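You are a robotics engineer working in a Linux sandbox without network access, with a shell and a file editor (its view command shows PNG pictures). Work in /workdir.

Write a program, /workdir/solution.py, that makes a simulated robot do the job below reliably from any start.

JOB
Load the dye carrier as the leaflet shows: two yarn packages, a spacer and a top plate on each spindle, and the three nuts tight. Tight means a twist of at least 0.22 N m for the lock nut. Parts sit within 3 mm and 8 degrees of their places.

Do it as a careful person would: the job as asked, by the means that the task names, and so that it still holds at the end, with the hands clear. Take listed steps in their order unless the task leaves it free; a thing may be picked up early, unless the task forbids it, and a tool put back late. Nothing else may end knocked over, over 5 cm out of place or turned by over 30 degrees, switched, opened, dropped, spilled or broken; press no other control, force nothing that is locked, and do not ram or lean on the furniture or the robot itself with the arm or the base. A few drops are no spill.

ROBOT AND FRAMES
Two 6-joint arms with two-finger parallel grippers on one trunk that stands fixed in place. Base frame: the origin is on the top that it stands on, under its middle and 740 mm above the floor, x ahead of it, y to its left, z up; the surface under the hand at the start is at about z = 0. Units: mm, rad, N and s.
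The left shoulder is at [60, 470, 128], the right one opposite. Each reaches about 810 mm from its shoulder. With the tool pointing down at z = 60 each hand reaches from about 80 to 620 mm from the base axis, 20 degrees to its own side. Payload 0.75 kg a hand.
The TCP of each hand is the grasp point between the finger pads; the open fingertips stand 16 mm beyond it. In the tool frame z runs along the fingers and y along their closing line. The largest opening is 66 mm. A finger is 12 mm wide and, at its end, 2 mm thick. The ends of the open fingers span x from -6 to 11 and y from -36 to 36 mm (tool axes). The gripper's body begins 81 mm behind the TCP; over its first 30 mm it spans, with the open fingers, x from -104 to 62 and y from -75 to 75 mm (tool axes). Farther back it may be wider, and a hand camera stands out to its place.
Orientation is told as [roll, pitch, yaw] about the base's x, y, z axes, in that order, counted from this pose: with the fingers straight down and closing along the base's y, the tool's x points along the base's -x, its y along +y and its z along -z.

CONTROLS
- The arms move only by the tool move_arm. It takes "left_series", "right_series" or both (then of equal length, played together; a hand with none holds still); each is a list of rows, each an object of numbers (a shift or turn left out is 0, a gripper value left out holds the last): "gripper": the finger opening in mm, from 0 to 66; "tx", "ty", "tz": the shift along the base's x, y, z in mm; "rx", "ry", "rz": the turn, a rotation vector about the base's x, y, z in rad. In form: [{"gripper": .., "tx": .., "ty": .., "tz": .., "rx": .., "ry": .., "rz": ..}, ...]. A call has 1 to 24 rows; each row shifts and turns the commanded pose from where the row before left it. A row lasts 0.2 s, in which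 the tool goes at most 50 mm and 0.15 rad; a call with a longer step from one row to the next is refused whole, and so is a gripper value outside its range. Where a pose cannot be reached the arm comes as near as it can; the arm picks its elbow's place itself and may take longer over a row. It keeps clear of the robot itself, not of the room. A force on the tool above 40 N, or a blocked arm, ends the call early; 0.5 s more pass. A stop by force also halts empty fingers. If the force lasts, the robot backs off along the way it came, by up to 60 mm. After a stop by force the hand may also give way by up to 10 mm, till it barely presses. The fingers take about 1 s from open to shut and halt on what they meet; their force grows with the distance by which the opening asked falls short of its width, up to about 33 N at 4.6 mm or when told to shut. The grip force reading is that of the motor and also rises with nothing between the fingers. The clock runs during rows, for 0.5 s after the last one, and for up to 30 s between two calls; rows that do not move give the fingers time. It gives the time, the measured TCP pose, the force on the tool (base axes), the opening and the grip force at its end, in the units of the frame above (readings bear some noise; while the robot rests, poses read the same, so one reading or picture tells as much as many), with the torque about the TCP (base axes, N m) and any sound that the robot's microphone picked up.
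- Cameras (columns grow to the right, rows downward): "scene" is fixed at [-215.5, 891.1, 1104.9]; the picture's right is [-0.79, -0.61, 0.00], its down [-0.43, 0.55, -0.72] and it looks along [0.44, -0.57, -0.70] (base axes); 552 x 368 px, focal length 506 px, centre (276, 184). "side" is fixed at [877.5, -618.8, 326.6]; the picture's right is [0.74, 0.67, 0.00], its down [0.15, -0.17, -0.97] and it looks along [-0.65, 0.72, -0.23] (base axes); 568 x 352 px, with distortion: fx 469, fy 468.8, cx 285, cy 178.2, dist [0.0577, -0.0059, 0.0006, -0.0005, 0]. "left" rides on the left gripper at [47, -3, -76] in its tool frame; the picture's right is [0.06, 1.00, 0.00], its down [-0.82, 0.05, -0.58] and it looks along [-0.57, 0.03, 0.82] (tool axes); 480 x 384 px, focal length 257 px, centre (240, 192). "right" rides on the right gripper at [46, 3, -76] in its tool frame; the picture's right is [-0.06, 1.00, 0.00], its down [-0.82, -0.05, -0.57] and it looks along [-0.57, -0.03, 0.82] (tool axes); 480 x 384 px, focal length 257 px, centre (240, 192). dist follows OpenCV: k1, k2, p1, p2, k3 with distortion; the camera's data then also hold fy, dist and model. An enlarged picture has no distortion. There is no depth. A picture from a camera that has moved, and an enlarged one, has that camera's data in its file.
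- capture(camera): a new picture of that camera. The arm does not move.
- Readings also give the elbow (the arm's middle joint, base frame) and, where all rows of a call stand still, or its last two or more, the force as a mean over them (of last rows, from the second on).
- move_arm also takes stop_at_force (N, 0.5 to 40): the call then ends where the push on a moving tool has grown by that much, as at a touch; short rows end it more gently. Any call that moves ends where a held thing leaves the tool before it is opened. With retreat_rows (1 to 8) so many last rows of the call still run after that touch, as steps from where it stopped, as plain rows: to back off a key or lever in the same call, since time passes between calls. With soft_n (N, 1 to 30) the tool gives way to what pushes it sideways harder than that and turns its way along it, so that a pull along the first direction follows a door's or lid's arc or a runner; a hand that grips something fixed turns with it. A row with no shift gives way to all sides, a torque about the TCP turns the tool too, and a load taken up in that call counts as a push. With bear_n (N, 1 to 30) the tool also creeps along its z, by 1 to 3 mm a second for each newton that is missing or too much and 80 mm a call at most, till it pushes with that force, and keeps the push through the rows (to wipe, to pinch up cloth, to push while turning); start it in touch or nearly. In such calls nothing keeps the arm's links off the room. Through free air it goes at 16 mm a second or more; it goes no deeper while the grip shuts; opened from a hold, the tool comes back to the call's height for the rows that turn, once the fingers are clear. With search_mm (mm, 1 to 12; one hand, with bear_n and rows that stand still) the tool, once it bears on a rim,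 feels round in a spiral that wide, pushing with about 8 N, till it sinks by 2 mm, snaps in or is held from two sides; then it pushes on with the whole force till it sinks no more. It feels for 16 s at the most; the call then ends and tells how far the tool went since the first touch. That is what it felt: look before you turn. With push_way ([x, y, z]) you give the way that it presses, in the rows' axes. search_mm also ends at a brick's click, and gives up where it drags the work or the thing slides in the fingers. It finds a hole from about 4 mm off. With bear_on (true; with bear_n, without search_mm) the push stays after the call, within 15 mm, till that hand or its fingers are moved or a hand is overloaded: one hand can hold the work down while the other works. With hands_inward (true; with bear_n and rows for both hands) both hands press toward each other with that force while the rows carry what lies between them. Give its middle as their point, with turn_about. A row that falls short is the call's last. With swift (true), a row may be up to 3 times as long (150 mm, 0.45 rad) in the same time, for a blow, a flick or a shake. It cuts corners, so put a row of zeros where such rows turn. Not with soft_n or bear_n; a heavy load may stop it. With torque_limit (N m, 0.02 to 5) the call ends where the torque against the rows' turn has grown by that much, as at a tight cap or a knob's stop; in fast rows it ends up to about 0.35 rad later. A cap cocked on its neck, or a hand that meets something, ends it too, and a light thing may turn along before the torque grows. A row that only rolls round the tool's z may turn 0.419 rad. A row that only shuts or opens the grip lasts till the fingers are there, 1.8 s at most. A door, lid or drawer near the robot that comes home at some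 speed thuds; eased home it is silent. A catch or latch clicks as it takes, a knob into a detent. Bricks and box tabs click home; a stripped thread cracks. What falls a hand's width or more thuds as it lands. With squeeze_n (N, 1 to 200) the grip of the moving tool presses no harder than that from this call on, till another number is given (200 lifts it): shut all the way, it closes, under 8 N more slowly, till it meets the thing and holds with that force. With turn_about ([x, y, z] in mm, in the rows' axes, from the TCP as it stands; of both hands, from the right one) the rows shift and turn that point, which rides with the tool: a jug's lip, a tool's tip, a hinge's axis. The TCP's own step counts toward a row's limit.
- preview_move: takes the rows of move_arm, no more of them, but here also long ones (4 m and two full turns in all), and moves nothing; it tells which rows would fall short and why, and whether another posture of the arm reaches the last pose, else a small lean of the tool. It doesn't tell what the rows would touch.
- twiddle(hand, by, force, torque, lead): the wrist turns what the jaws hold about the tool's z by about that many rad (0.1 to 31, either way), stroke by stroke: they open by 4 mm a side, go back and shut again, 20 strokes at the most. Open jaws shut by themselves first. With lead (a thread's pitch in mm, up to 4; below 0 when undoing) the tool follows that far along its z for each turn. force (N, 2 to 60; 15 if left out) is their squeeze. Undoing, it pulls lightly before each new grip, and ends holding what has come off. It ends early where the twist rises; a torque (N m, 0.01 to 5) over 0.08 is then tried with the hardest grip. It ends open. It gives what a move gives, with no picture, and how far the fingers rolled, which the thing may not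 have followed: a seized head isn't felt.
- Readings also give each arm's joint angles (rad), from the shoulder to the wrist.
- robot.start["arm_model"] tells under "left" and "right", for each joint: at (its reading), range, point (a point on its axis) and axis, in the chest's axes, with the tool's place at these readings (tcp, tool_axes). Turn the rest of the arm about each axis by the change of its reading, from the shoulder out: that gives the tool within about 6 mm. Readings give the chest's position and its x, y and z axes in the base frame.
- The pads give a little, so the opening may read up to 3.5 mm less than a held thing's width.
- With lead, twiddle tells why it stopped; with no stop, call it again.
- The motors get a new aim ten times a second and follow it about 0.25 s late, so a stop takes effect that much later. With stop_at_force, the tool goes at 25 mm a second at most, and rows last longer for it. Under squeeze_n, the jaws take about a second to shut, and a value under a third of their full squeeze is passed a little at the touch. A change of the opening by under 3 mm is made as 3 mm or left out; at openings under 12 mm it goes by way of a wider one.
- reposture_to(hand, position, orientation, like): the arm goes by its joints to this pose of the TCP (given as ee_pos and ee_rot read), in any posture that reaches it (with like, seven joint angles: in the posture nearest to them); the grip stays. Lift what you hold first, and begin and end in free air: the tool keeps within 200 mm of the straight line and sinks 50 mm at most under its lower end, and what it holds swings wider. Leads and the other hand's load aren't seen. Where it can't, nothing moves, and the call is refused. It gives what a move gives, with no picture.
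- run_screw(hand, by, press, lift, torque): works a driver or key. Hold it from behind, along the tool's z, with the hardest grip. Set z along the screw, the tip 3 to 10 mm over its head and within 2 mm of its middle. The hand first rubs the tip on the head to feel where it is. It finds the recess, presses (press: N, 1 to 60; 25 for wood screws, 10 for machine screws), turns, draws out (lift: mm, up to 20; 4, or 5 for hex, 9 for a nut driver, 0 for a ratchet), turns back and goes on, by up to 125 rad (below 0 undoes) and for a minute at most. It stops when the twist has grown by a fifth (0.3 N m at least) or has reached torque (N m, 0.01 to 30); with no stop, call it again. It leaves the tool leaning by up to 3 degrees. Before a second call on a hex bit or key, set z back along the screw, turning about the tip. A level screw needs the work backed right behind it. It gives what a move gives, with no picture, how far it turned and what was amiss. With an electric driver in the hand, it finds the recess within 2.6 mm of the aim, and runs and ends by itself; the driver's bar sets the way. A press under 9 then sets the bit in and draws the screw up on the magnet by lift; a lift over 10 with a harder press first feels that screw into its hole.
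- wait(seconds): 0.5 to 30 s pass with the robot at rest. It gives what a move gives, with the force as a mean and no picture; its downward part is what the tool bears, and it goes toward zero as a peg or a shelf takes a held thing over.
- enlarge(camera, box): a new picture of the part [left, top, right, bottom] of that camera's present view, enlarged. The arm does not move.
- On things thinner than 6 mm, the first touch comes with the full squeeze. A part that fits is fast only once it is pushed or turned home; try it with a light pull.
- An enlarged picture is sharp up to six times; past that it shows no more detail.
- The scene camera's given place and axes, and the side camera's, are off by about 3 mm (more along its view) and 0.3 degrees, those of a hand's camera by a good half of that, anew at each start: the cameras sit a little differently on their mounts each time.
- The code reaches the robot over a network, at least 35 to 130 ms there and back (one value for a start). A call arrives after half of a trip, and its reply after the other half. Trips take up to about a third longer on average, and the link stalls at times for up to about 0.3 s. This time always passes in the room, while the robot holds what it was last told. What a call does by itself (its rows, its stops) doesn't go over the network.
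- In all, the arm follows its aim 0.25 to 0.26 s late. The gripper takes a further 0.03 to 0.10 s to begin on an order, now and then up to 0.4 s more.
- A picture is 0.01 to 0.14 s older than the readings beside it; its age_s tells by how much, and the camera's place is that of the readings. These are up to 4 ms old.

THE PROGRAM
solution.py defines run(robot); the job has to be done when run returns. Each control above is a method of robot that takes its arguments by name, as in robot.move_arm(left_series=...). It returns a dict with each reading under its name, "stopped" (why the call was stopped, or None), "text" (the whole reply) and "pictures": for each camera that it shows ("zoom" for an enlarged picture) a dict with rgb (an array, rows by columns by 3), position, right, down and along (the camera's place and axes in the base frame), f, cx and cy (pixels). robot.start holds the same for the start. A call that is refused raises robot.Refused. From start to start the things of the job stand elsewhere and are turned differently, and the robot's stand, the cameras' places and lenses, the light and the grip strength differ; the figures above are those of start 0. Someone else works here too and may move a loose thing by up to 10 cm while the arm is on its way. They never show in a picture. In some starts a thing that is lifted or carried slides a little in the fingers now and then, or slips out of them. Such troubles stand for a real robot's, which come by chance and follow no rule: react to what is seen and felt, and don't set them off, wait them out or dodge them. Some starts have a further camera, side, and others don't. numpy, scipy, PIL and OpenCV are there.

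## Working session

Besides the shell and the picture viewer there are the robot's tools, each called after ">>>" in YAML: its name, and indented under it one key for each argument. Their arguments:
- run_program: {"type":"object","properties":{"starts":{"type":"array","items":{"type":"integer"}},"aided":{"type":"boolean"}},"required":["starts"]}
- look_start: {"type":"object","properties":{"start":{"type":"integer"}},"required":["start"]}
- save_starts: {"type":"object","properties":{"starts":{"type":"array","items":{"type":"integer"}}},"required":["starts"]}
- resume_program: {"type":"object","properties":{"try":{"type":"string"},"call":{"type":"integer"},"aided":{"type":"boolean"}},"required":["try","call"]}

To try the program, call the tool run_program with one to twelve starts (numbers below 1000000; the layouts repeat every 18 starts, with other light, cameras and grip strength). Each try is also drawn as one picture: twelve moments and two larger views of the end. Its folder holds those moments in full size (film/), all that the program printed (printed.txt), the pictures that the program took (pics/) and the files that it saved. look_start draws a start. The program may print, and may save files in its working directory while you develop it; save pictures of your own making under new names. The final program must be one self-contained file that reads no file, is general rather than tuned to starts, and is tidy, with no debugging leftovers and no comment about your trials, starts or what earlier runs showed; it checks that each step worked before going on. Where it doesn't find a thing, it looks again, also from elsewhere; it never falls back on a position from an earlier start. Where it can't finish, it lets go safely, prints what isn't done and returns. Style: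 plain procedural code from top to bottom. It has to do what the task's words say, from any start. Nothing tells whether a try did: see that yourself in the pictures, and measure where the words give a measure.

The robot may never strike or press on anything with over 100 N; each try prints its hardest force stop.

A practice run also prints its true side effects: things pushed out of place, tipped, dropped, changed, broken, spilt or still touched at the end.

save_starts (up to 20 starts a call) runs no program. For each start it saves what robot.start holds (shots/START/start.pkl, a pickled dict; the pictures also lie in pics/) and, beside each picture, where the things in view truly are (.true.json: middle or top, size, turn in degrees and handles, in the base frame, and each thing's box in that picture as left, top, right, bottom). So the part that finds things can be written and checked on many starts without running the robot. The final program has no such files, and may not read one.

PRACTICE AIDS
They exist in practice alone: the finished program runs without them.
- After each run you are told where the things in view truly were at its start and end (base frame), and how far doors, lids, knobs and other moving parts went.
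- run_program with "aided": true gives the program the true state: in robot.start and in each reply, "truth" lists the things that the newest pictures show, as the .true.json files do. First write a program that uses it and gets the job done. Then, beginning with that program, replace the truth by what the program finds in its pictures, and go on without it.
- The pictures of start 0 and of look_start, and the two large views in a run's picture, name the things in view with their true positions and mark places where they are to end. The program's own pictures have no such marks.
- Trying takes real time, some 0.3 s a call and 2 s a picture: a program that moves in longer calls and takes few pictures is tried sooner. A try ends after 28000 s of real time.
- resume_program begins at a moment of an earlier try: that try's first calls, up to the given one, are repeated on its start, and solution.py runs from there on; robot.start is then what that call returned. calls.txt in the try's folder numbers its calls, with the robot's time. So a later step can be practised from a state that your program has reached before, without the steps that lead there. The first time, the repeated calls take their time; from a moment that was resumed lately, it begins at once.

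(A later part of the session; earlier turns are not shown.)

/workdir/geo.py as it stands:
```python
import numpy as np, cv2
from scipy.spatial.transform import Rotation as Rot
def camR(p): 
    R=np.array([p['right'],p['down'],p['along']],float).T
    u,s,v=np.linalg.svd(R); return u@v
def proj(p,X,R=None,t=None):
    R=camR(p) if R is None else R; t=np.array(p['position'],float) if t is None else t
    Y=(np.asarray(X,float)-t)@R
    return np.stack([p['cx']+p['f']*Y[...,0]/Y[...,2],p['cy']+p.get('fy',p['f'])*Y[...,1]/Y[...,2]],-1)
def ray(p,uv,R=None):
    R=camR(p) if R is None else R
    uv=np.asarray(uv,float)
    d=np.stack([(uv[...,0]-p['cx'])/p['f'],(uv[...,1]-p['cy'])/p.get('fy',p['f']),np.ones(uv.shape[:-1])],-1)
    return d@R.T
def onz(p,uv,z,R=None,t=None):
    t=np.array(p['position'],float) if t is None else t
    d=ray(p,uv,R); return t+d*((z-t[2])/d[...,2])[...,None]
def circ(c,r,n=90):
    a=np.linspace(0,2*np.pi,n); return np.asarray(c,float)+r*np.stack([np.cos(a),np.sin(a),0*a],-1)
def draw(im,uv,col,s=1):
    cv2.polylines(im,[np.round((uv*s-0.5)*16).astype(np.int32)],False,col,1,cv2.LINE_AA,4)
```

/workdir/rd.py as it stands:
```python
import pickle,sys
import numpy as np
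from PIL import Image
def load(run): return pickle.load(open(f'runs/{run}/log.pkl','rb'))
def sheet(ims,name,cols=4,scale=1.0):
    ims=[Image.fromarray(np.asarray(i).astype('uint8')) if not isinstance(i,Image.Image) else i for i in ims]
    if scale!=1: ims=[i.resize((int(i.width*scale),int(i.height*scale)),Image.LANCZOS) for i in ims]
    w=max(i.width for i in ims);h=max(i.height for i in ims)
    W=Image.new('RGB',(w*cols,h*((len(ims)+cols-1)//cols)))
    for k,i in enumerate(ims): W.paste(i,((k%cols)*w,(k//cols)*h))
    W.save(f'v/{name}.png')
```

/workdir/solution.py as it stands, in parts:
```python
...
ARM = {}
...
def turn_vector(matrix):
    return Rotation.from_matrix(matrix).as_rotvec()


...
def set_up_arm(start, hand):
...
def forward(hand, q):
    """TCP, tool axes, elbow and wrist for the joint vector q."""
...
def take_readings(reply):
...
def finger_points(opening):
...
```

```bash
cd /workdir; ls runs; cat runs/009_start6/printed.txt | cut -c1-220
```

```text
002_start6
003_start6
004_start6
005_start5
005_start6
006_start6
007_start6
008_start6
009_start6
cotton 0 plan 13.150645580121381 left [30.   7.5] [425. 259.  65.] cpu 5.3
 above [0.1 1.7 0.3]
 pre [-0.5  0.1 -0.3]
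 at [ 0.1 -0.3 -0.4]
 width 51.8 51.8 [ 0.9 -0.7  0.7] None
 release plan 10.698131700797731 -41.46015641797336 131 [-1.  -0.1  1.7  0.1  1.   2.9]
 hover [ 0.  -0.8 -0.7]
  e [-0.   1.1 11. ] 0
  e [-0.  -1.9 -3. ] 0
  e [-1.   1.1 -1. ] 0
  e [-1.   0.1 -1. ] 1
 down 22 [ 0.9  0.2 -0.5] [321.0, 141.0, 194.0] 0 [ 0.7 -0.3  1.1] None ([319.0, 83.0, 90.0], -3.0, 0)
 down 116.0 [0.9 0.9 0.7] [322.0, 140.0, 100.0] 0 [1.3 1.1 2.7] None ([319.0, 83.0, 90.0], -3.0, 0)
 open ["left joints allow a turn about the tool's z of: [0.349, -5.76]"]
 END [323.0, 141.0, 62.0] 0 ([319.0, 83.0, 90.0], -3.0, 0) 31.7
 lag [[0.5, 16.2, 9.8, -1.2, -2.4, 2.0], [0.0, 2.4, -0.1, -1.7, 0.5, 0.0], [2.5, 15.4, 8.0, 2.9, 4.2, 2.8]]
cotton 1 plan 13.36974826380742 left [ 30.  352.5] [241. 344.  65.] cpu 5.8
 above [0.2 1.  2.8]
 pre [ 0.  -0.4 -2.2]
 at [ 0.3 -0.7  0.3]
 width 52.0 52.0 [-1.4 -0.4  2.5] None
 release plan 10.698131700797731 -53.351184522874895 131 [-1.1  0.   1.6  0.1  1.   2.9]
 hover [-1.6  0.5  2.5]
  e [ 3.7 -4.7  3. ] 1
  e [-0.3  0.3 -5. ] 0
  e [-0.3 -1.7 -1. ] 1
  e [-0.3 -0.7  2. ] 1
 down 22 [ 2.3 -2.5 10.8] [271.0, 54.0, 210.0] 2 [ 1.  -1.7 15.1] None ([319.0, 83.0, 90.0], -3.0, 0)
 down 119.0 [ 2.  -6.  82.8] [269.0, 52.0, 188.0] 12 [-1.4  0.4 -3.3] stopped in row 8 (left hand): the force on the tool passed its limit at 48 N (the readings are from after the stop); the commanded pose is now the mea
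 open ["left joints allow a turn about the tool's z of: [0.175, -5.76]", 'stops so far: 1, the hardest at 48 N']
 END [267.0, 56.0, 62.0] 0 ([318.0, 82.0, 90.0], -3.0, 0) 58.7
 lag [[2.4, 19.4, 4.6, -3.3, 7.1, 3.3], [0.0, 6.1, 3.7, -0.7, -3.7, 0.0], [2.0, 12.9, 7.3, 4.0, 2.4, 4.3]]
cotton 2 plan 13.657688413939653 left [30. 30.] [401. 420.  65.] cpu 1.3
 above [0.1 1.5 0.4]
 pre [0.1 0.9 0.2]
 at [0.1 0.2 0. ]
 width 51.8 51.8 [ 0.3 -0.4 -1.2] None
 release plan 10.977384381116824 -39.83112386852357 131 [-1.   0.2  1.3  0.2  1.1  2.8]
 hover [0.1 1.8 5.4]
  e [ 0.4  4.6 12. ] 1
  e [0.4 0.6 2. ] 1
 down 22 [-0.4 -0.8 -0. ] [367.0, 53.0, 198.0] 1 [ 0.6 -0.5  2.9] None ([318.0, 82.0, 90.0], -3.0, 0)
 down 119.0 [ 0.1 -0.9  2.5] [366.0, 51.0, 103.0] 1 [ 2.1 -0.5  3.6] None ([318.0, 82.0, 90.0], -3.0, 0)
 open ["left joints allow a turn about the tool's z of: [0.349, -5.585]", 'stops so far: 1, the hardest at 48 N']
 END [367.0, 51.0, 62.0] 0 ([318.0, 82.0, 90.0], -3.0, 0) 81.3
 lag [[0.3, 15.0, 4.8, -0.3, 2.2, 1.7], [0.0, 5.9, 4.2, -3.8, -1.3, 0.0], [2.2, 14.9, 6.9, 2.9, 2.7, 3.5]]
spacer 0 plan 5.204548355026224 left [ 30. 345.] [335. -80.  15.] cpu 2.1
 above [-1.   0.2  2. ]
 pre [-1.3 -1.   0.6]
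 at [0.6 1.  0.1]
 width 44.0 44.0 [ 1.3  1.7 -9.7] None
 release plan 3.198131700797732 -41.65145358611604 111 [-1.  -0.1  1.9  0.1  0.9  2.8]
 hover [ 0.6 -1.2  1. ]
  e [ 2.  -0.9 13. ] 3
  e [-0.   1.1  0. ] 3
 down 22 [ 0.6 -0.1 -2.1] [321.0, 140.0, 169.0] 3 [ 0.2 -0.3  3.5] None ([318.0, 82.0, 90.0], -3.0, 0)
 down 87.0 [0.1 0.2 0.9] [320.0, 140.0, 108.0] 10 [-3.4  1.7  6.8] None ([318.0, 82.0, 90.0], -3.0, 0)
 open ["left joints allow a turn about the tool's z of: [0.349, -5.76]", 'stops so far: 1, the hardest at 48 N']
 END [321.0, 140.0, 97.0] 0 ([318.0, 82.0, 90.0], -3.0, 0) 113.5
 lag [[-1.1, 14.6, 4.4, 1.6, 1.4, -2.2], [0.0, 5.7, 4.4, 1.0, 2.6, 0.0], [2.4, 17.5, 6.1, 2.8, 2.5, 3.1]]
spacer 1 plan 6.218935869514232 right [30. 90.] [ 335. -160.   15.] cpu 1.3
 above [ 0.2 -0.7  0.4]
 pre [-0.7 -0.6 -2.3]
 at [-1.4  1.2 -0.6]
 at [-0.3 -0.8 -0.6]
 width 44.8 44.8 [1.3 0.2 0.6] None
 release plan 3.198131700797732 78.56085889250903 111 [1.2 0.4 1.2 0.1 1.1 2.9]
 hover [-0.4 -0.9  1. ]
  e [1.7 3.3 7. ] 0
  e [-1.3  0.3 -2. ] 0
  e [ 0.7 -0.7 -2. ] 0
 down 22 [-0.2  0.3  1.5] [268.0, 56.0, 170.0] 10 [-1.   0.1  2.8] None ([318.0, 82.0, 90.0], -3.0, 0)
 down 85.0 [-2.5  0.3  3. ] [267.0, 56.0, 109.0] 10 [-2.3 -1.9  4.4] None ([318.0, 82.0, 90.0], -3.0, 0)
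 open ["right joints allow a turn about the tool's z of: [0.175, -5.76]", 'stops so far: 1, the hardest at 48 N']
 END [266.0, 55.0, 97.0] 0 ([318.0, 82.0, 90.0], -3.0, 0) 137.4
 lag [[-0.4, 14.3, 8.6, -1.5, -0.4, -0.3], [0.0, 5.5, 0.0, 0.3, 10.4, 0.0], [3.4, 18.0, 7.7, 1.7, 2.5, 2.0]]
spacer 2 plan 8.279451414490872 right [ 30.  112.5] [ 335. -240.   15.] cpu 1.7
 above [1.3 0.7 0.6]
 pre [-0.4 -1.3 -1.5]
 at [ 0.1  0.4 -0.4]
 width 44.4 44.4 [ 0.2 -0.9  0.1] None
 release plan 3.198131700797732 69.48386584422346 111 [1.  0.5 0.9 0.1 1.2 2.9]
 hover [0.9 0.1 3.2]
  e [ 3.4  2.6 10. ] 1
  e [-0.6 -0.4 -4. ] 1
  e [-0.6  0.6 -2. ] 1
 down 22 [ 0.4 -0.6 15.5] [366.0, 54.0, 184.0] 1 [3.4 4.4 7.7] None ([318.0, 82.0, 90.0], -3.0, 0)
 down 85.0 [ 2.6 -1.2  4.7] [368.0, 52.0, 111.0] 9 [ 1.3 -3.6  5.1] None ([319.0, 82.0, 90.0], -1.0, 0)
 open ["right joints allow a turn about the tool's z of: [0.175, -5.76]", 'stops so far: 1, the hardest at 48 N']
 END [368.0, 52.0, 97.0] 0 ([319.0, 82.0, 90.0], -1.0, 0) 161.6
 lag [[0.2, 13.6, 10.3, -0.7, -5.0, -0.9], [0.0, 4.7, 2.8, 1.7, 4.1, 0.0], [3.2, 17.8, 7.7, 2.0, 2.1, 1.4]]
polyester 0 plan 3.763735534075874 left [30.  22.5] [281. 427.  49.] cpu 1.3
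 above [ 0.2 -0.9  0.1]
 pre [-1.3  0.6 -3.3]
 at [-1.2  0.7 -1.7]
 at [ 0.1 -0.2  1. ]
 width 51.8 51.8 [-1.1 -0.   0.6] None
 release plan 0.6981317007977318 -41.75489875837908 145 [-1.  -0.1  1.8  0.1  1.   2.9]
 hover [ 0.8  1.9 -0.5]
  e [-0.  4.  4.] 1
  e [-0.  0. -1.] 1
 down 22 [ 0.4 -0.8 -0.5] [321.0, 139.0, 188.0] 1 [ 0.  -0.4  1.3] None ([319.0, 82.0, 90.0], -1.0, 0)
 down 86.0 [0.3 0.9 1.4] [320.0, 140.0, 124.0] 2 [-2.1  4.3  5.2] None ([319.0, 82.0, 90.0], -1.0, 0)
 open ["left joints allow a turn about the tool's z of: [0.175, -5.76]", 'stops so far: 1, the hardest at 48 N']
 END [320.0, 140.0, 124.0] 0 ([319.0, 82.0, 90.0], -1.0, 0) 186.6
 lag [[0.1, 16.2, 7.0, -0.6, -1.4, -0.0], [0.0, 5.7, 4.8, 1.9, 4.8, 0.0], [2.5, 14.8, 6.5, 2.9, 3.1, 4.1]]
polyester 1 plan 3.886424606163275 left [ 30. 345.] [221. 246.  51.] cpu 0.6
 above [ 0.  -0.6  0.1]
 pre [-0.3  1.5 -1.9]
 at [-0.6 -0.1 -0.4]
 width 51.8 51.8 [ 0.6  1.  -0.3] None
 release plan 0.6981317007977318 -53.400527861352394 145 [-1.2  0.   1.6  0.1  1.   2.9]
 hover [-0.9  0.4  3.4]
  e [ 0.7 -0.9 10. ] 0
  e [-0.3  0.1  0. ] 1
 down 22 [ 0.3 -1.   0.2] [270.0, 54.0, 188.0] 5 [-1.8 -2.7  2.7] None ([319.0, 82.0, 90.0], -1.0, 0)
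 down 87.0 [-2.  -0.1  5.7] [268.0, 54.0, 128.0] 2 [-6.2  6.1  9. ] None ([319.0, 82.0, 90.0], -1.0, 0)
 open ["left joints allow a turn about the tool's z of: [0.175, -5.76]", 'stops so far: 1, the hardest at 48 N']
 END [268.0, 54.0, 124.0] 0 ([319.0, 82.0, 90.0], -1.0, 0) 206.4
 lag [[-0.7, 15.2, 7.8, -0.8, -2.6, 1.7], [0.0, 5.6, 5.3, 0.9, 3.8, 0.0], [3.5, 14.9, 7.2, 4.2, 3.4, 5.0]]
polyester 2 plan 4.9185599336127686 left [ 30.  352.5] [304. 236.  50.] cpu 0.8
 above [ 0.8  1.9 -1.2]
 pre [-0.4  0.1 -0.6]
 at [-1.4  0.1 -0.6]
 at [ 0.1 -0.3  0.3]
 width 52.6 52.6 [ 0.4  0.4 -0.3] None
 release plan 1.3962634015954636 -33.5348769335799 145 [-1.   0.2  1.4  0.2  1.1  2.7]
 hover [-0.2  0.9  2.9]
  e [0.3 2.9 9. ] 5
  e [-0.7 -0.1 -3. ] 1
  e [0.3 0.9 1. ] 1
 down 22 [-0.2 -1.9  1.4] [369.0, 54.0, 190.0] 2 [ 1.  -2.8  2.8] None ([319.0, 82.0, 90.0], -1.0, 0)
 down 88.0 [-0.5 -2.8  7.2] [368.0, 52.0, 130.0] 2 [ 1.8 -5.2  4.9] None ([319.0, 82.0, 90.0], -1.0, 0)
 open ["left joints allow a turn about the tool's z of: [0.524, -5.585]", 'stops so far: 1, the hardest at 48 N']
 END [368.0, 51.0, 124.0] 0 ([319.0, 82.0, 90.0], -1.0, 0) 229.3
 lag [[-1.2, 14.9, 6.1, 2.3, -1.7, 0.2], [0.0, 5.5, 5.6, 2.2, 3.5, 0.0], [3.6, 14.9, 7.5, 4.0, 3.9, 4.5]]
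plate 0 plan 15.738216048247871 right [39. 90.] [ 417. -160.   19.] cpu 1.0
 above [-1.8 -0.9 -3.3]
 pre [-0.1 -0.1 -1.7]
 at [-1.   0.8  0.1]
 width 23.0 23.0 [ 0.1 -0.5 -1.3] None
 release plan 6.457244244010333 76.9056459589628 159 [1.1 0.7 0.7 0.2 1.1 2.9]
 hover [-0.9 -0.9  2.8]
  e [ 2.  1. 10.] 0
  e [-0.  1. -5.] 1
  e [ 1. -1. -1.] 1
  e [-1.  1. -3.] 0
 down 22 [ 0.1 -0.5  3.1] [321.0, 139.0, 179.0] 0 [ 4.2 11.   2.2] None ([319.0, 82.0, 90.0], -1.0, 0)
 down 40.0 [-1.   0.1  0.7] [321.0, 139.0, 159.0] 0 [-0.7  1.3  1.7] None ([319.0, 82.0, 90.0], -1.0, 0)
 open ["right joints allow a turn about the tool's z of: [0.175, -5.76]", 'stops so far: 1, the hardest at 48 N']
 END [320.0, 140.0, 153.0] 0 ([319.0, 82.0, 90.0], -1.0, 0) 257.6
 lag [[1.0, 14.2, 7.4, 0.3, -1.4, 0.0], [0.0, 5.9, 2.7, 5.3, 3.3, 0.0], [3.1, 20.2, 7.8, 1.9, 2.4, 2.1]]
plate 1 plan 2.6771754231415965 right [30. 75.] [417. -80.  19.] cpu 0.6
 above [-0.2 -0.2 -0.7]
 pre [-0.2 -0.3 -1.4]
 at [ 0.4  0.2 -0.3]
 width 22.7 22.7 [-0.2 -1.4 -0.2] None
 release plan 0.6981317007977318 78.30996440182692 159 [1.1 0.4 1.2 0.1 1.1 2.9]
 hover [ 0.5 -0.7 -2.1]
  e [1.7 1.1 5. ] 1
  e [ 0.7  0.1 -2. ] 0
 down 22 [-1.7  1.   1. ] [269.0, 55.0, 172.0] 1 [ 0.5 -0.4  1.6] None ([319.0, 82.0, 90.0], -1.0, 0)
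 down 41.0 [-2.5  0.8  2.5] [268.0, 54.0, 154.0] 6 [-3.8 -3.1 11.8] None ([319.0, 82.0, 90.0], -1.0, 0)
 open ["right joints allow a turn about the tool's z of: [0.175, -5.76]", 'stops so far: 1, the hardest at 48 N']
 END [268.0, 53.0, 153.0] 0 ([319.0, 82.0, 90.0], -1.0, 0) 278.2
 lag [[-1.1, 15.7, 4.4, -1.2, 2.5, 2.2], [0.0, 6.0, 2.9, 5.4, 3.8, 0.0], [3.0, 19.0, 7.5, 1.5, 3.2, 0.9]]
plate 2 plan 3.6874048516817464 right [30. 75.] [ 417. -240.   19.] cpu 0.3
 above [0.2 0.9 1. ]
 pre [-1.  -0.7 -3. ]
 at [ 0.2 -0.6 -0.8]
 width 22.7 22.7 [-0.5  0.6  0.6] None
 release plan 0.6981317007977318 69.39754575127931 159 [1.  0.6 0.9 0.1 1.2 2.9]
 hover [ 0.1 -1.4  2.1]
  e [ 1.3 -0.1  9. ] 0
  e [ 0.3 -0.1 -3. ] 1
  e [-0.7 -0.1  2. ] 1
 down 22 [-1.1  0.3 12.4] [368.0, 56.0, 187.0] 1 [3.3 5.4 3.7] None ([319.0, 82.0, 90.0], -1.0, 0)
 down 45.0 [ 1.  -0.4 22.6] [369.0, 53.0, 176.0] 26 [-3.3 -5.6 15.1] None ([319.0, 82.0, 90.0], -1.0, 0)
 open ["right hand out of reach, approached as far as the arm can: row 1 (row 1: the arm can't take that pose from this posture; short by 0.0 mm and 0.052 rad)", "right joints allow a turn about the tool's z of: [0.175, 
 END [369.0, 52.0, 153.0] 0 ([319.0, 82.0, 90.0], -1.0, 0) 298.7
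 lag [[0.6, 3.9, 17.5, 1.7, -11.3, -4.6], [0.0, 5.9, 3.6, 4.1, 4.3, 0.0], [3.0, 20.0, 8.2, 2.7, 3.8, 2.7]]
nut 0 plan 2.4802530940916907 left [ 30.  322.5] [253.  -80.   20.5] cpu 1.0
 above [-0.3 -0.5  0.6]
 pre [ 1.2  0.1 -0.6]
 at [0.8 0.6 0.1]
 width 28.4 28.4 [-1.4  1.6 -6.7] None
 release plan 0.6981317007977318 -41.75489875837908 184 [-1.  -0.1  1.8  0.1  0.9  2.9]
 hover [ 0.8 -1.  -0.9]
  e [-2.   3.   9.5] 0
  e [-0.   1.  -0.5] 0
 down 18.5 [-0.  -0.2 -0.3] [320.0, 140.0, 176.0] 0 [-2.8  2.5 11.2] None ([319.0, 82.0, 90.0], -1.0, 0)
 open ["left joints allow a turn about the tool's z of: [0.175, -5.76]", 'stops so far: 1, the hardest at 48 N']
 END [320.0, 140.0, 176.0] 0 ([319.0, 82.0, 90.0], -1.0, 0) 322.9
 lag [[-0.5, 16.8, 1.9, -0.3, 2.5, 2.4], [0.0, 5.5, 5.6, 1.8, 4.3, 0.0], [3.4, 16.7, 7.7, 3.0, 3.8, 4.4]]
nut 1 plan 4.158960232795176 right [ 30. 225.] [ 280.  -231.    20.5] cpu 0.7
 above [-0.8 -1.6 -1.8]
 pre [-0.9 -0.5 -0.7]
 at [-0.9 -0.5 -0.3]
 width 28.6 28.6 [ 0.3 -0.4  2.2] None
 release plan 0.6981317007977318 78.30996440182692 184 [1.1 0.4 1.2 0.1 1.1 2.9]
 hover [-0.4 -0.1 -0.5]
  e [-0.3 -0.9  5.5] 1
  e [ 0.7 -0.9 -0.5] 1
  e [ 0.7 -0.9 -0.5] 1
  e [-0.3 -0.9 -0.5] 1
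 down 18.5 [ 0.6  2.1 10.8] [272.0, 55.0, 188.0] 0 [ 0.6  1.3 13.1] None ([319.0, 82.0, 90.0], -1.0, 0)
 open ["right joints allow a turn about the tool's z of: [0.175, -5.934]", 'heard: thud', 'stops so far: 1, the hardest at 48 N']
 END [320.0, 140.0, 176.0] 0 ([319.0, 82.0, 90.0], -1.0, 0) 346.2
 lag [[0.1, 16.2, 6.0, 0.7, 1.6, 0.1], [0.0, 5.8, 3.0, 3.2, 1.1, 0.0], [3.5, 19.3, 9.2, 2.4, 3.8, 2.8]]
nut 2 plan 4.183737106993814 right [ 30.  217.5] [ 204.  -355.    15.5] cpu 0.4
 above [-0.4 -0.7 -1.7]
 pre [-0.8  0.1 -1.6]
 at [ 0.4  0.1 -0.6]
 width 28.6 28.6 [0.7 1.1 1.1] None
 release plan 0.6981317007977318 69.39754575127931 184 [1.  0.6 0.9 0.1 1.2 2.9]
 hover [-2.7  0.2  3.1]
  e [-1.7 -0.1  9.5] 0
  e [ 1.3 -0.1  1.5] 1
  e [-1.7  0.9 -1.5] 1
  e [-0.7  0.9  0.5] 1
 down 19.5 [ 0.3 -0.9 15.3] [369.0, 55.0, 188.0] 1 [4.5 6.6 7.7] None ([319.0, 82.0, 90.0], -1.0, 0)
 open ["right joints allow a turn about the tool's z of: [0.175, -5.934]", 'heard: thud', 'stops so far: 1, the hardest at 48 N']
 END [320.0, 140.0, 176.0] 0 ([319.0, 82.0, 90.0], -1.0, 0) 370.6
 lag [[0.6, 11.3, 10.2, 0.2, -2.2, 1.5], [0.0, 5.7, 2.8, 3.3, 1.4, 0.0], [2.9, 18.7, 9.5, 0.8, 3.5, 2.5]]
```

```bash
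cd /workdir; python3 -c "
from rd import *
L=load('009_start6')
Z=[];H=[]
for i,(n,k,r) in enumerate(L):
    if n=='enlarge': Z.append(r['pictures']['zoom']['rgb']);H.append(list(L[i-1][2]['pictures'].values())[0]['rgb'] if L[i-1][0]=='capture' else list(L[i-2][2]['pictures'].values())[0]['rgb'])
print(Z[0].shape,{k:v for k,v in L[[i for i,l in enumerate(L) if l[0]=='enlarge'][0]][2]['pictures']['zoom'].items() if k!='rgb'})
sheet(H,'h9',cols=4,scale=1.0);sheet(Z,'z9',cols=4,scale=1.0)
"; ls -la --time-style=full-iso runs/009_start6/pics | head -20; head -30 runs/009_start6/calls.txt | cut -c1-150
```

```text
(384, 480, 3) {'position': array([334.1, 146.9, 319.8]), 'right': array([-0.5731, -0.8195,  0.0056]), 'down': array([-0.8097,  0.5673,  0.1507]), 'along': array([-0.1268,  0.0818, -0.9886]), 'f': 1028.0, 'cx': 240.0, 'cy': 308.0, 'age_s': 0.042}
total 31916
drwxr-xr-x 2 agent agent  12288 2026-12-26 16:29:44.617766710 +0000 .
drwxr-xr-x 4 agent agent   4096 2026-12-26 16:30:15.648207181 +0000 ..
-rw-r--r-- 1 agent agent    192 1970-01-01 00:00:00.000000000 +0000 000_left.json
-rw-r--r-- 1 agent agent 230749 1970-01-01 00:00:00.000000000 +0000 000_left.png
-rw-r--r-- 1 agent agent    196 1970-01-01 00:00:00.000000000 +0000 000_right.json
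-rw-r--r-- 1 agent agent 263792 1970-01-01 00:00:00.000000000 +0000 000_right.png
-rw-r--r-- 1 agent agent    196 1970-01-01 00:00:00.000000000 +0000 000_scene.json
-rw-r--r-- 1 agent agent 399972 1970-01-01 00:00:00.000000000 +0000 000_scene.png
-rw-r--r-- 1 agent agent    274 1970-01-01 00:00:00.000000000 +0000 000_side.json
-rw-r--r-- 1 agent agent 324830 1970-01-01 00:00:00.000000000 +0000 000_side.png
-rw-r--r-- 1 agent agent    200 1970-01-01 00:00:00.000000000 +0000 005_left.json
-rw-r--r-- 1 agent agent 222256 1970-01-01 00:00:00.000000000 +0000 005_left.png
-rw-r--r-- 1 agent agent    198 1970-01-01 00:00:00.000000000 +0000 007_left.json
-rw-r--r-- 1 agent agent 212440 1970-01-01 00:00:00.000000000 +0000 007_left.png
-rw-r--r-- 1 agent agent    200 1970-01-01 00:00:00.000000000 +0000 012_left.json
-rw-r--r-- 1 agent agent 223804 1970-01-01 00:00:00.000000000 +0000 012_left.png
-rw-r--r-- 1 agent agent    197 1970-01-01 00:00:00.000000000 +0000 015_left.json
-rw-r--r-- 1 agent agent 227417 1970-01-01 00:00:00.000000000 +0000 015_left.png
-rw-r--r-- 1 agent agent    199 1970-01-01 00:00:00.000000000 +0000 018_left.json
1 2.2 s reposture_to
2 10.7 s reposture_to
3 11.5 s reposture_to
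4 11.6 s capture
5 13.0 s move_arm
6 13.1 s capture
7 14.7 s move_arm
8 16.2 s move_arm
9 17.8 s move_arm
10 17.9 s capture
11 19.6 s reposture_to
12 20.9 s reposture_to
13 21.0 s capture
14 22.0 s move_arm
15 22.1 s capture
16 23.1 s move_arm
17 23.2 s capture
18 24.2 s move_arm
19 24.3 s capture
20 24.4 s enlarge
21 26.2 s move_arm
22 28.8 s move_arm
23 28.9 s capture
24 29.9 s move_arm
25 31.7 s move_arm
26 31.8 s capture
27 39.3 s reposture_to
28 39.4 s capture
29 40.8 s move_arm
30 40.9 s capture
```

View /workdir/v/h9.png

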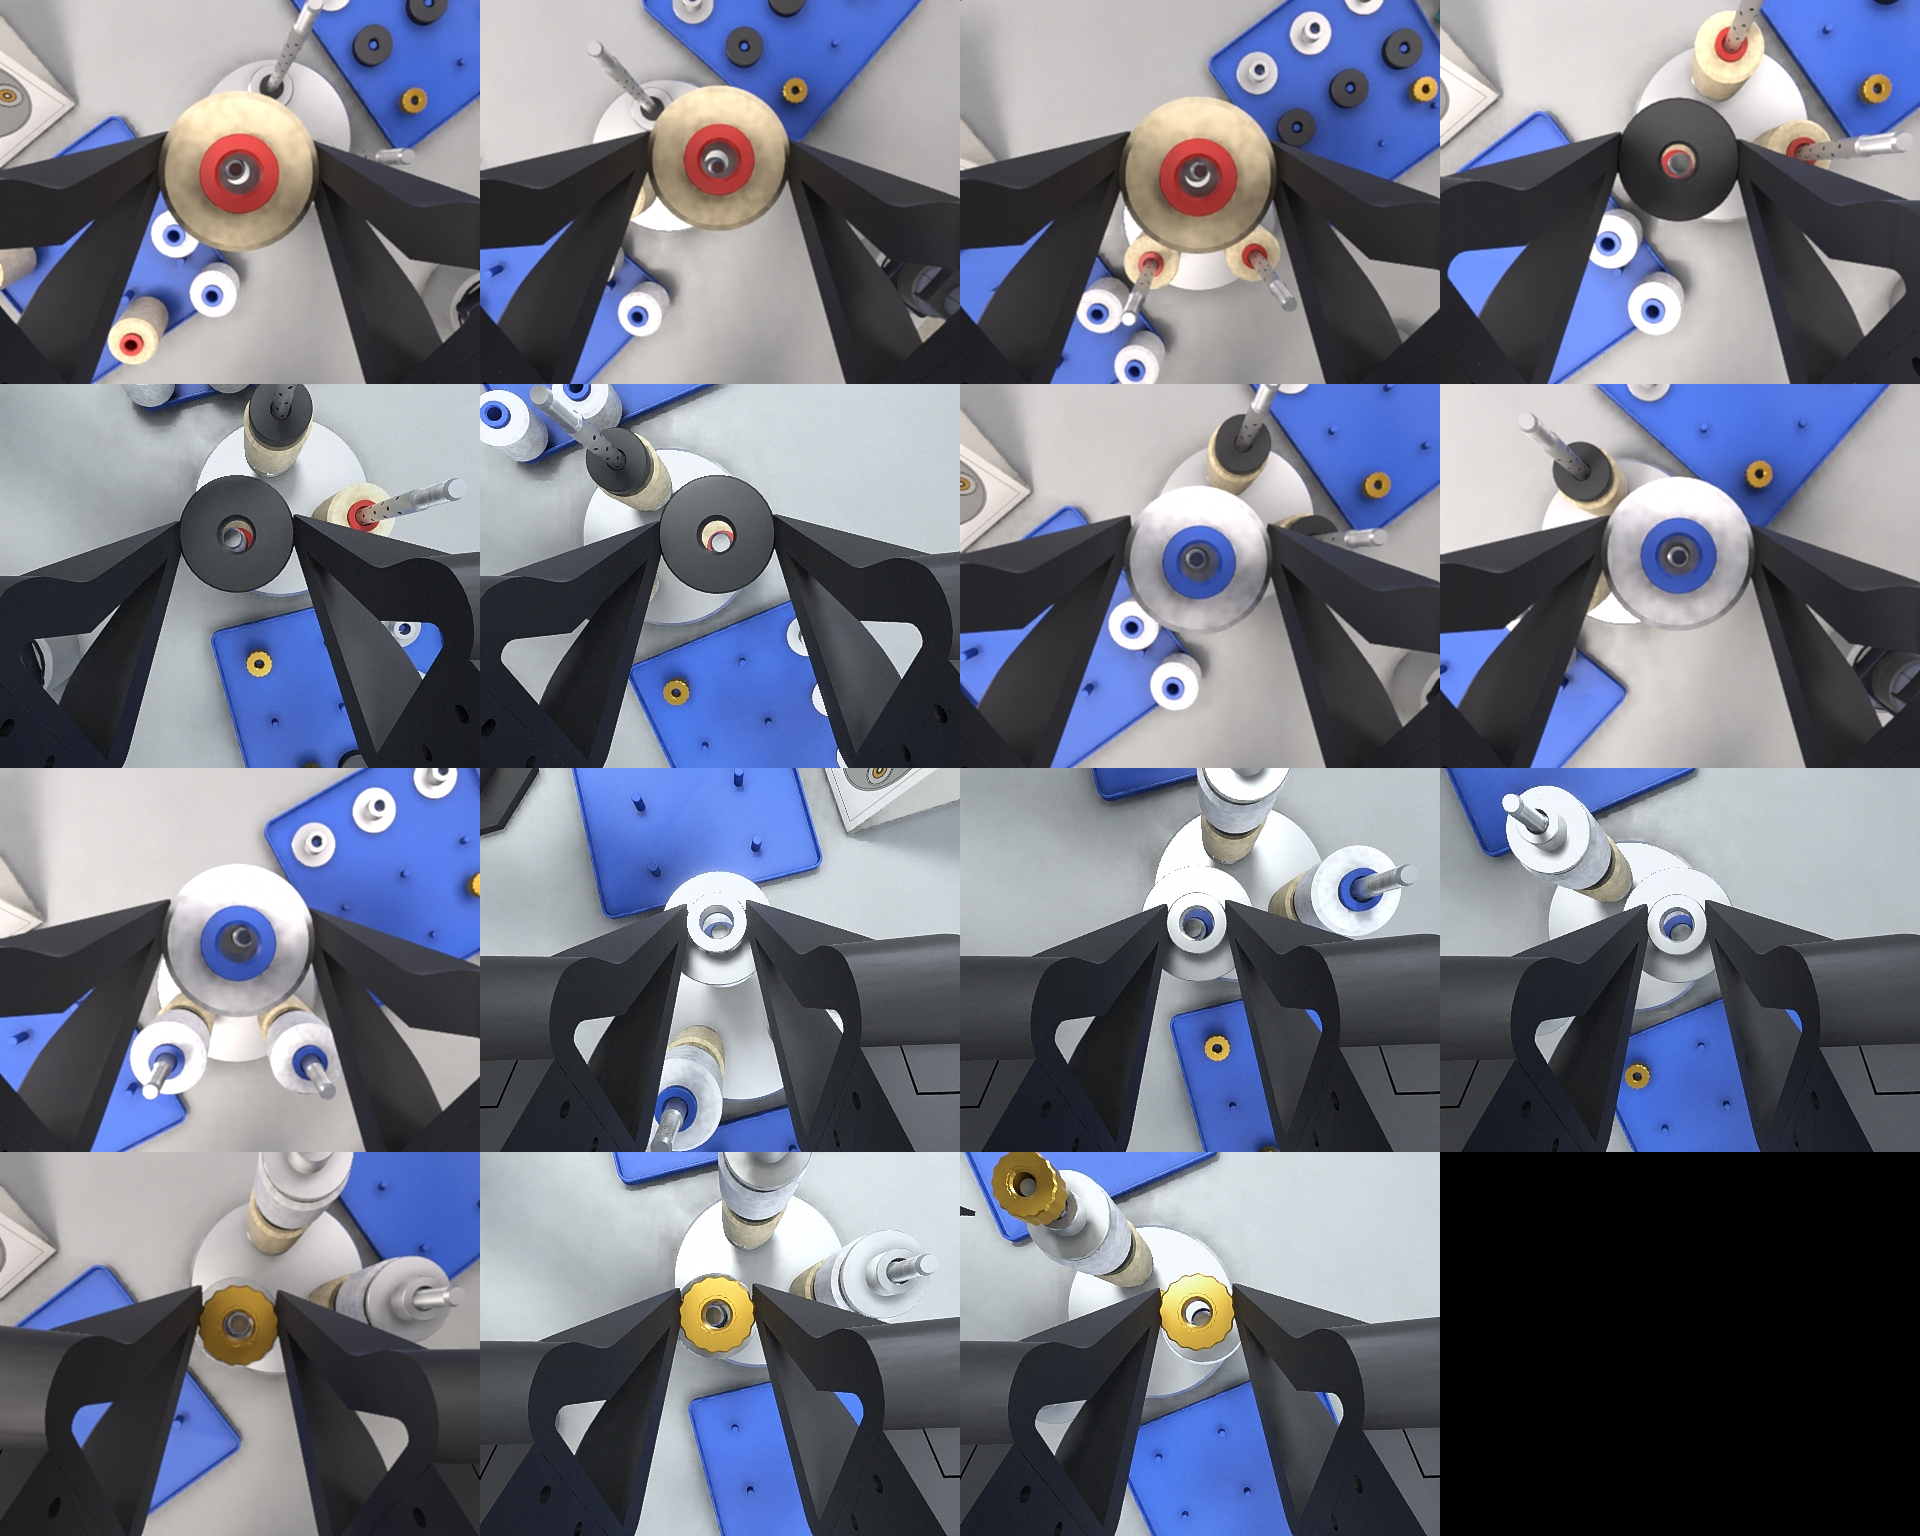

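View /workdir/v/z9.png

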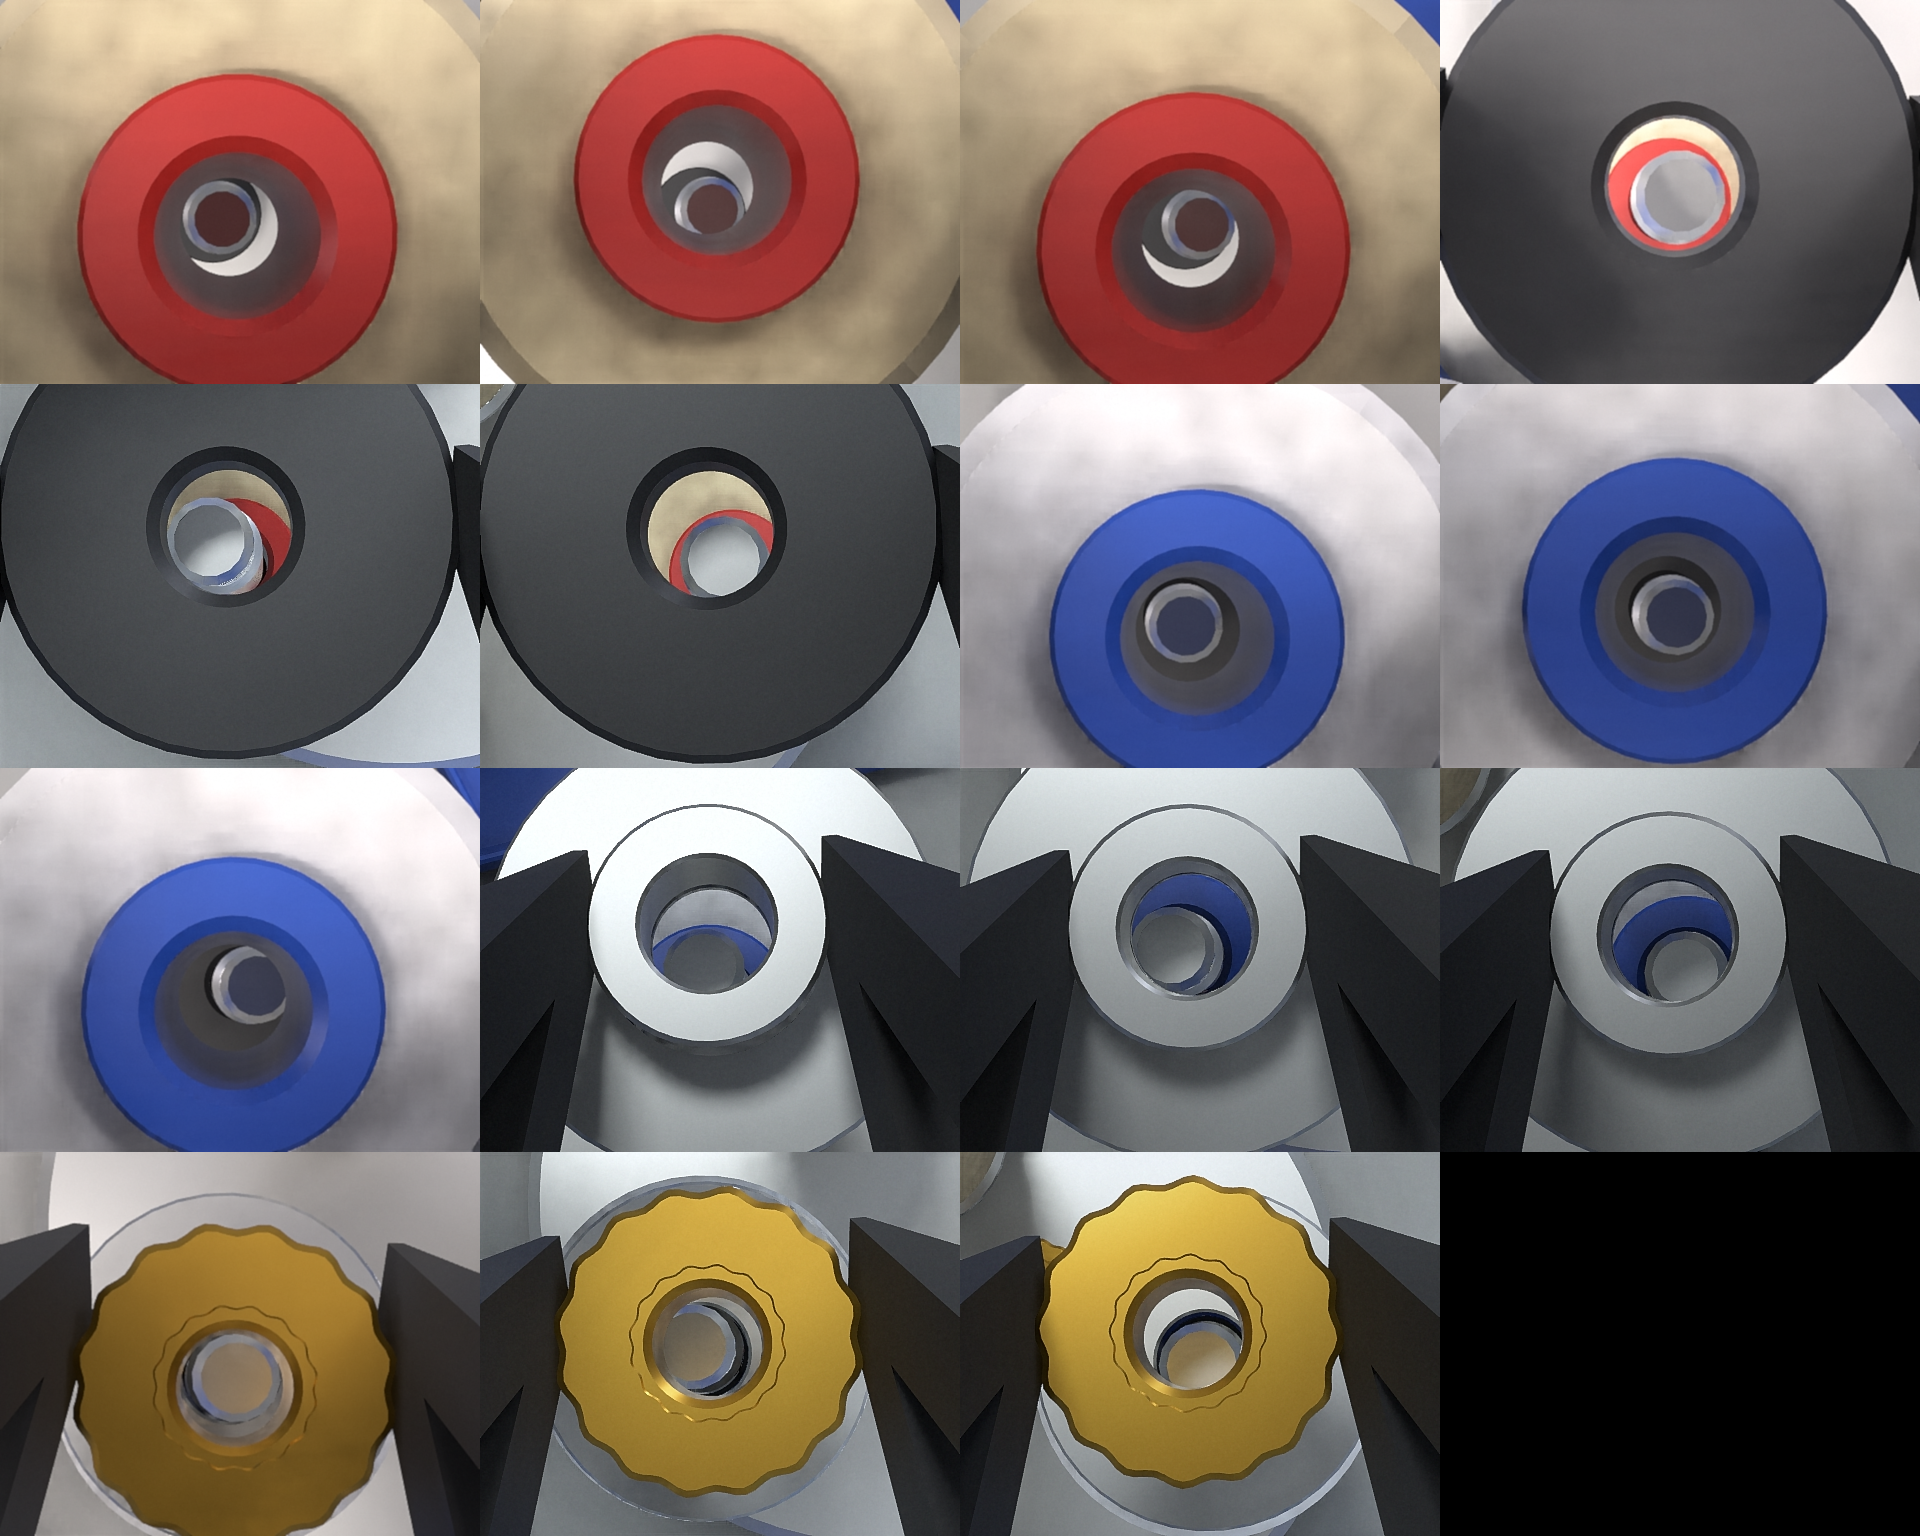

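```bash
cd /workdir; python3 - <<'E'
import solution as s,numpy as np,cv2
from rd import *
from geo import *
L=load('009_start6');st=L[0][2];M={}
for h in s.HANDS:
    s.set_up_arm(st,h);p=np.array(st[h+'_ee_pos']);R=s.Rotation.from_euler('xyz',st[h+'_ee_rot']).as_matrix()@s.FINGERS_DOWN
    pic=st['pictures'][h];M[h]=(R.T@camR(pic),R.T@(pic['position']-p));print(M[h][1],M[h][0].round(3).tolist())
E=[];ims=[]
for i,(n,k,r) in enumerate(L[1:]):
    if 'left_ee_pos' in r: s.take_readings(r)
    elif n=='capture':
        h=k['camera'];pic=r['pictures'][h];p,R=s.forward(h,s.ARM[h]['joints'])[:2]
        E.append(np.r_[p+R@M[h][1]-pic['position'],1000*s.turn_vector(R@M[h][0]@camR(pic).T)])
        if len(E)%9==1:
            im=pic['rgb'].copy();P=s.finger_points(s.ARM[h]['opening'])
            for sg in (1,-1):
                Q=P[P[:,1]*sg>0];Y=(Q-M[h][1])@M[h][0];Y=Y[Y[:,2]>3];uv=Y[:,:2]/Y[:,2:]*257+[240,192]
                cv2.polylines(im,[cv2.convexHull(uv.astype(np.int32))],True,(0,255,0))
            ims.append(im)
E=np.array(E);print(E.std(0),np.abs(E).max(0));sheet(ims[:12],'m',cols=4)
E
```

```text
[ 46.1  -2.9 -76.4] [[0.062, -0.815, -0.576], [0.998, 0.051, 0.035], [0.001, -0.577, 0.817]]
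[ 45.7   3.  -76.9] [[-0.058, -0.816, -0.576], [0.998, -0.047, -0.034], [0.001, -0.577, 0.817]]
[0.3 0.8 0.4 1.6 1.1 1.2] [1.5 1.9 2.  4.  4.9 6.8]
```

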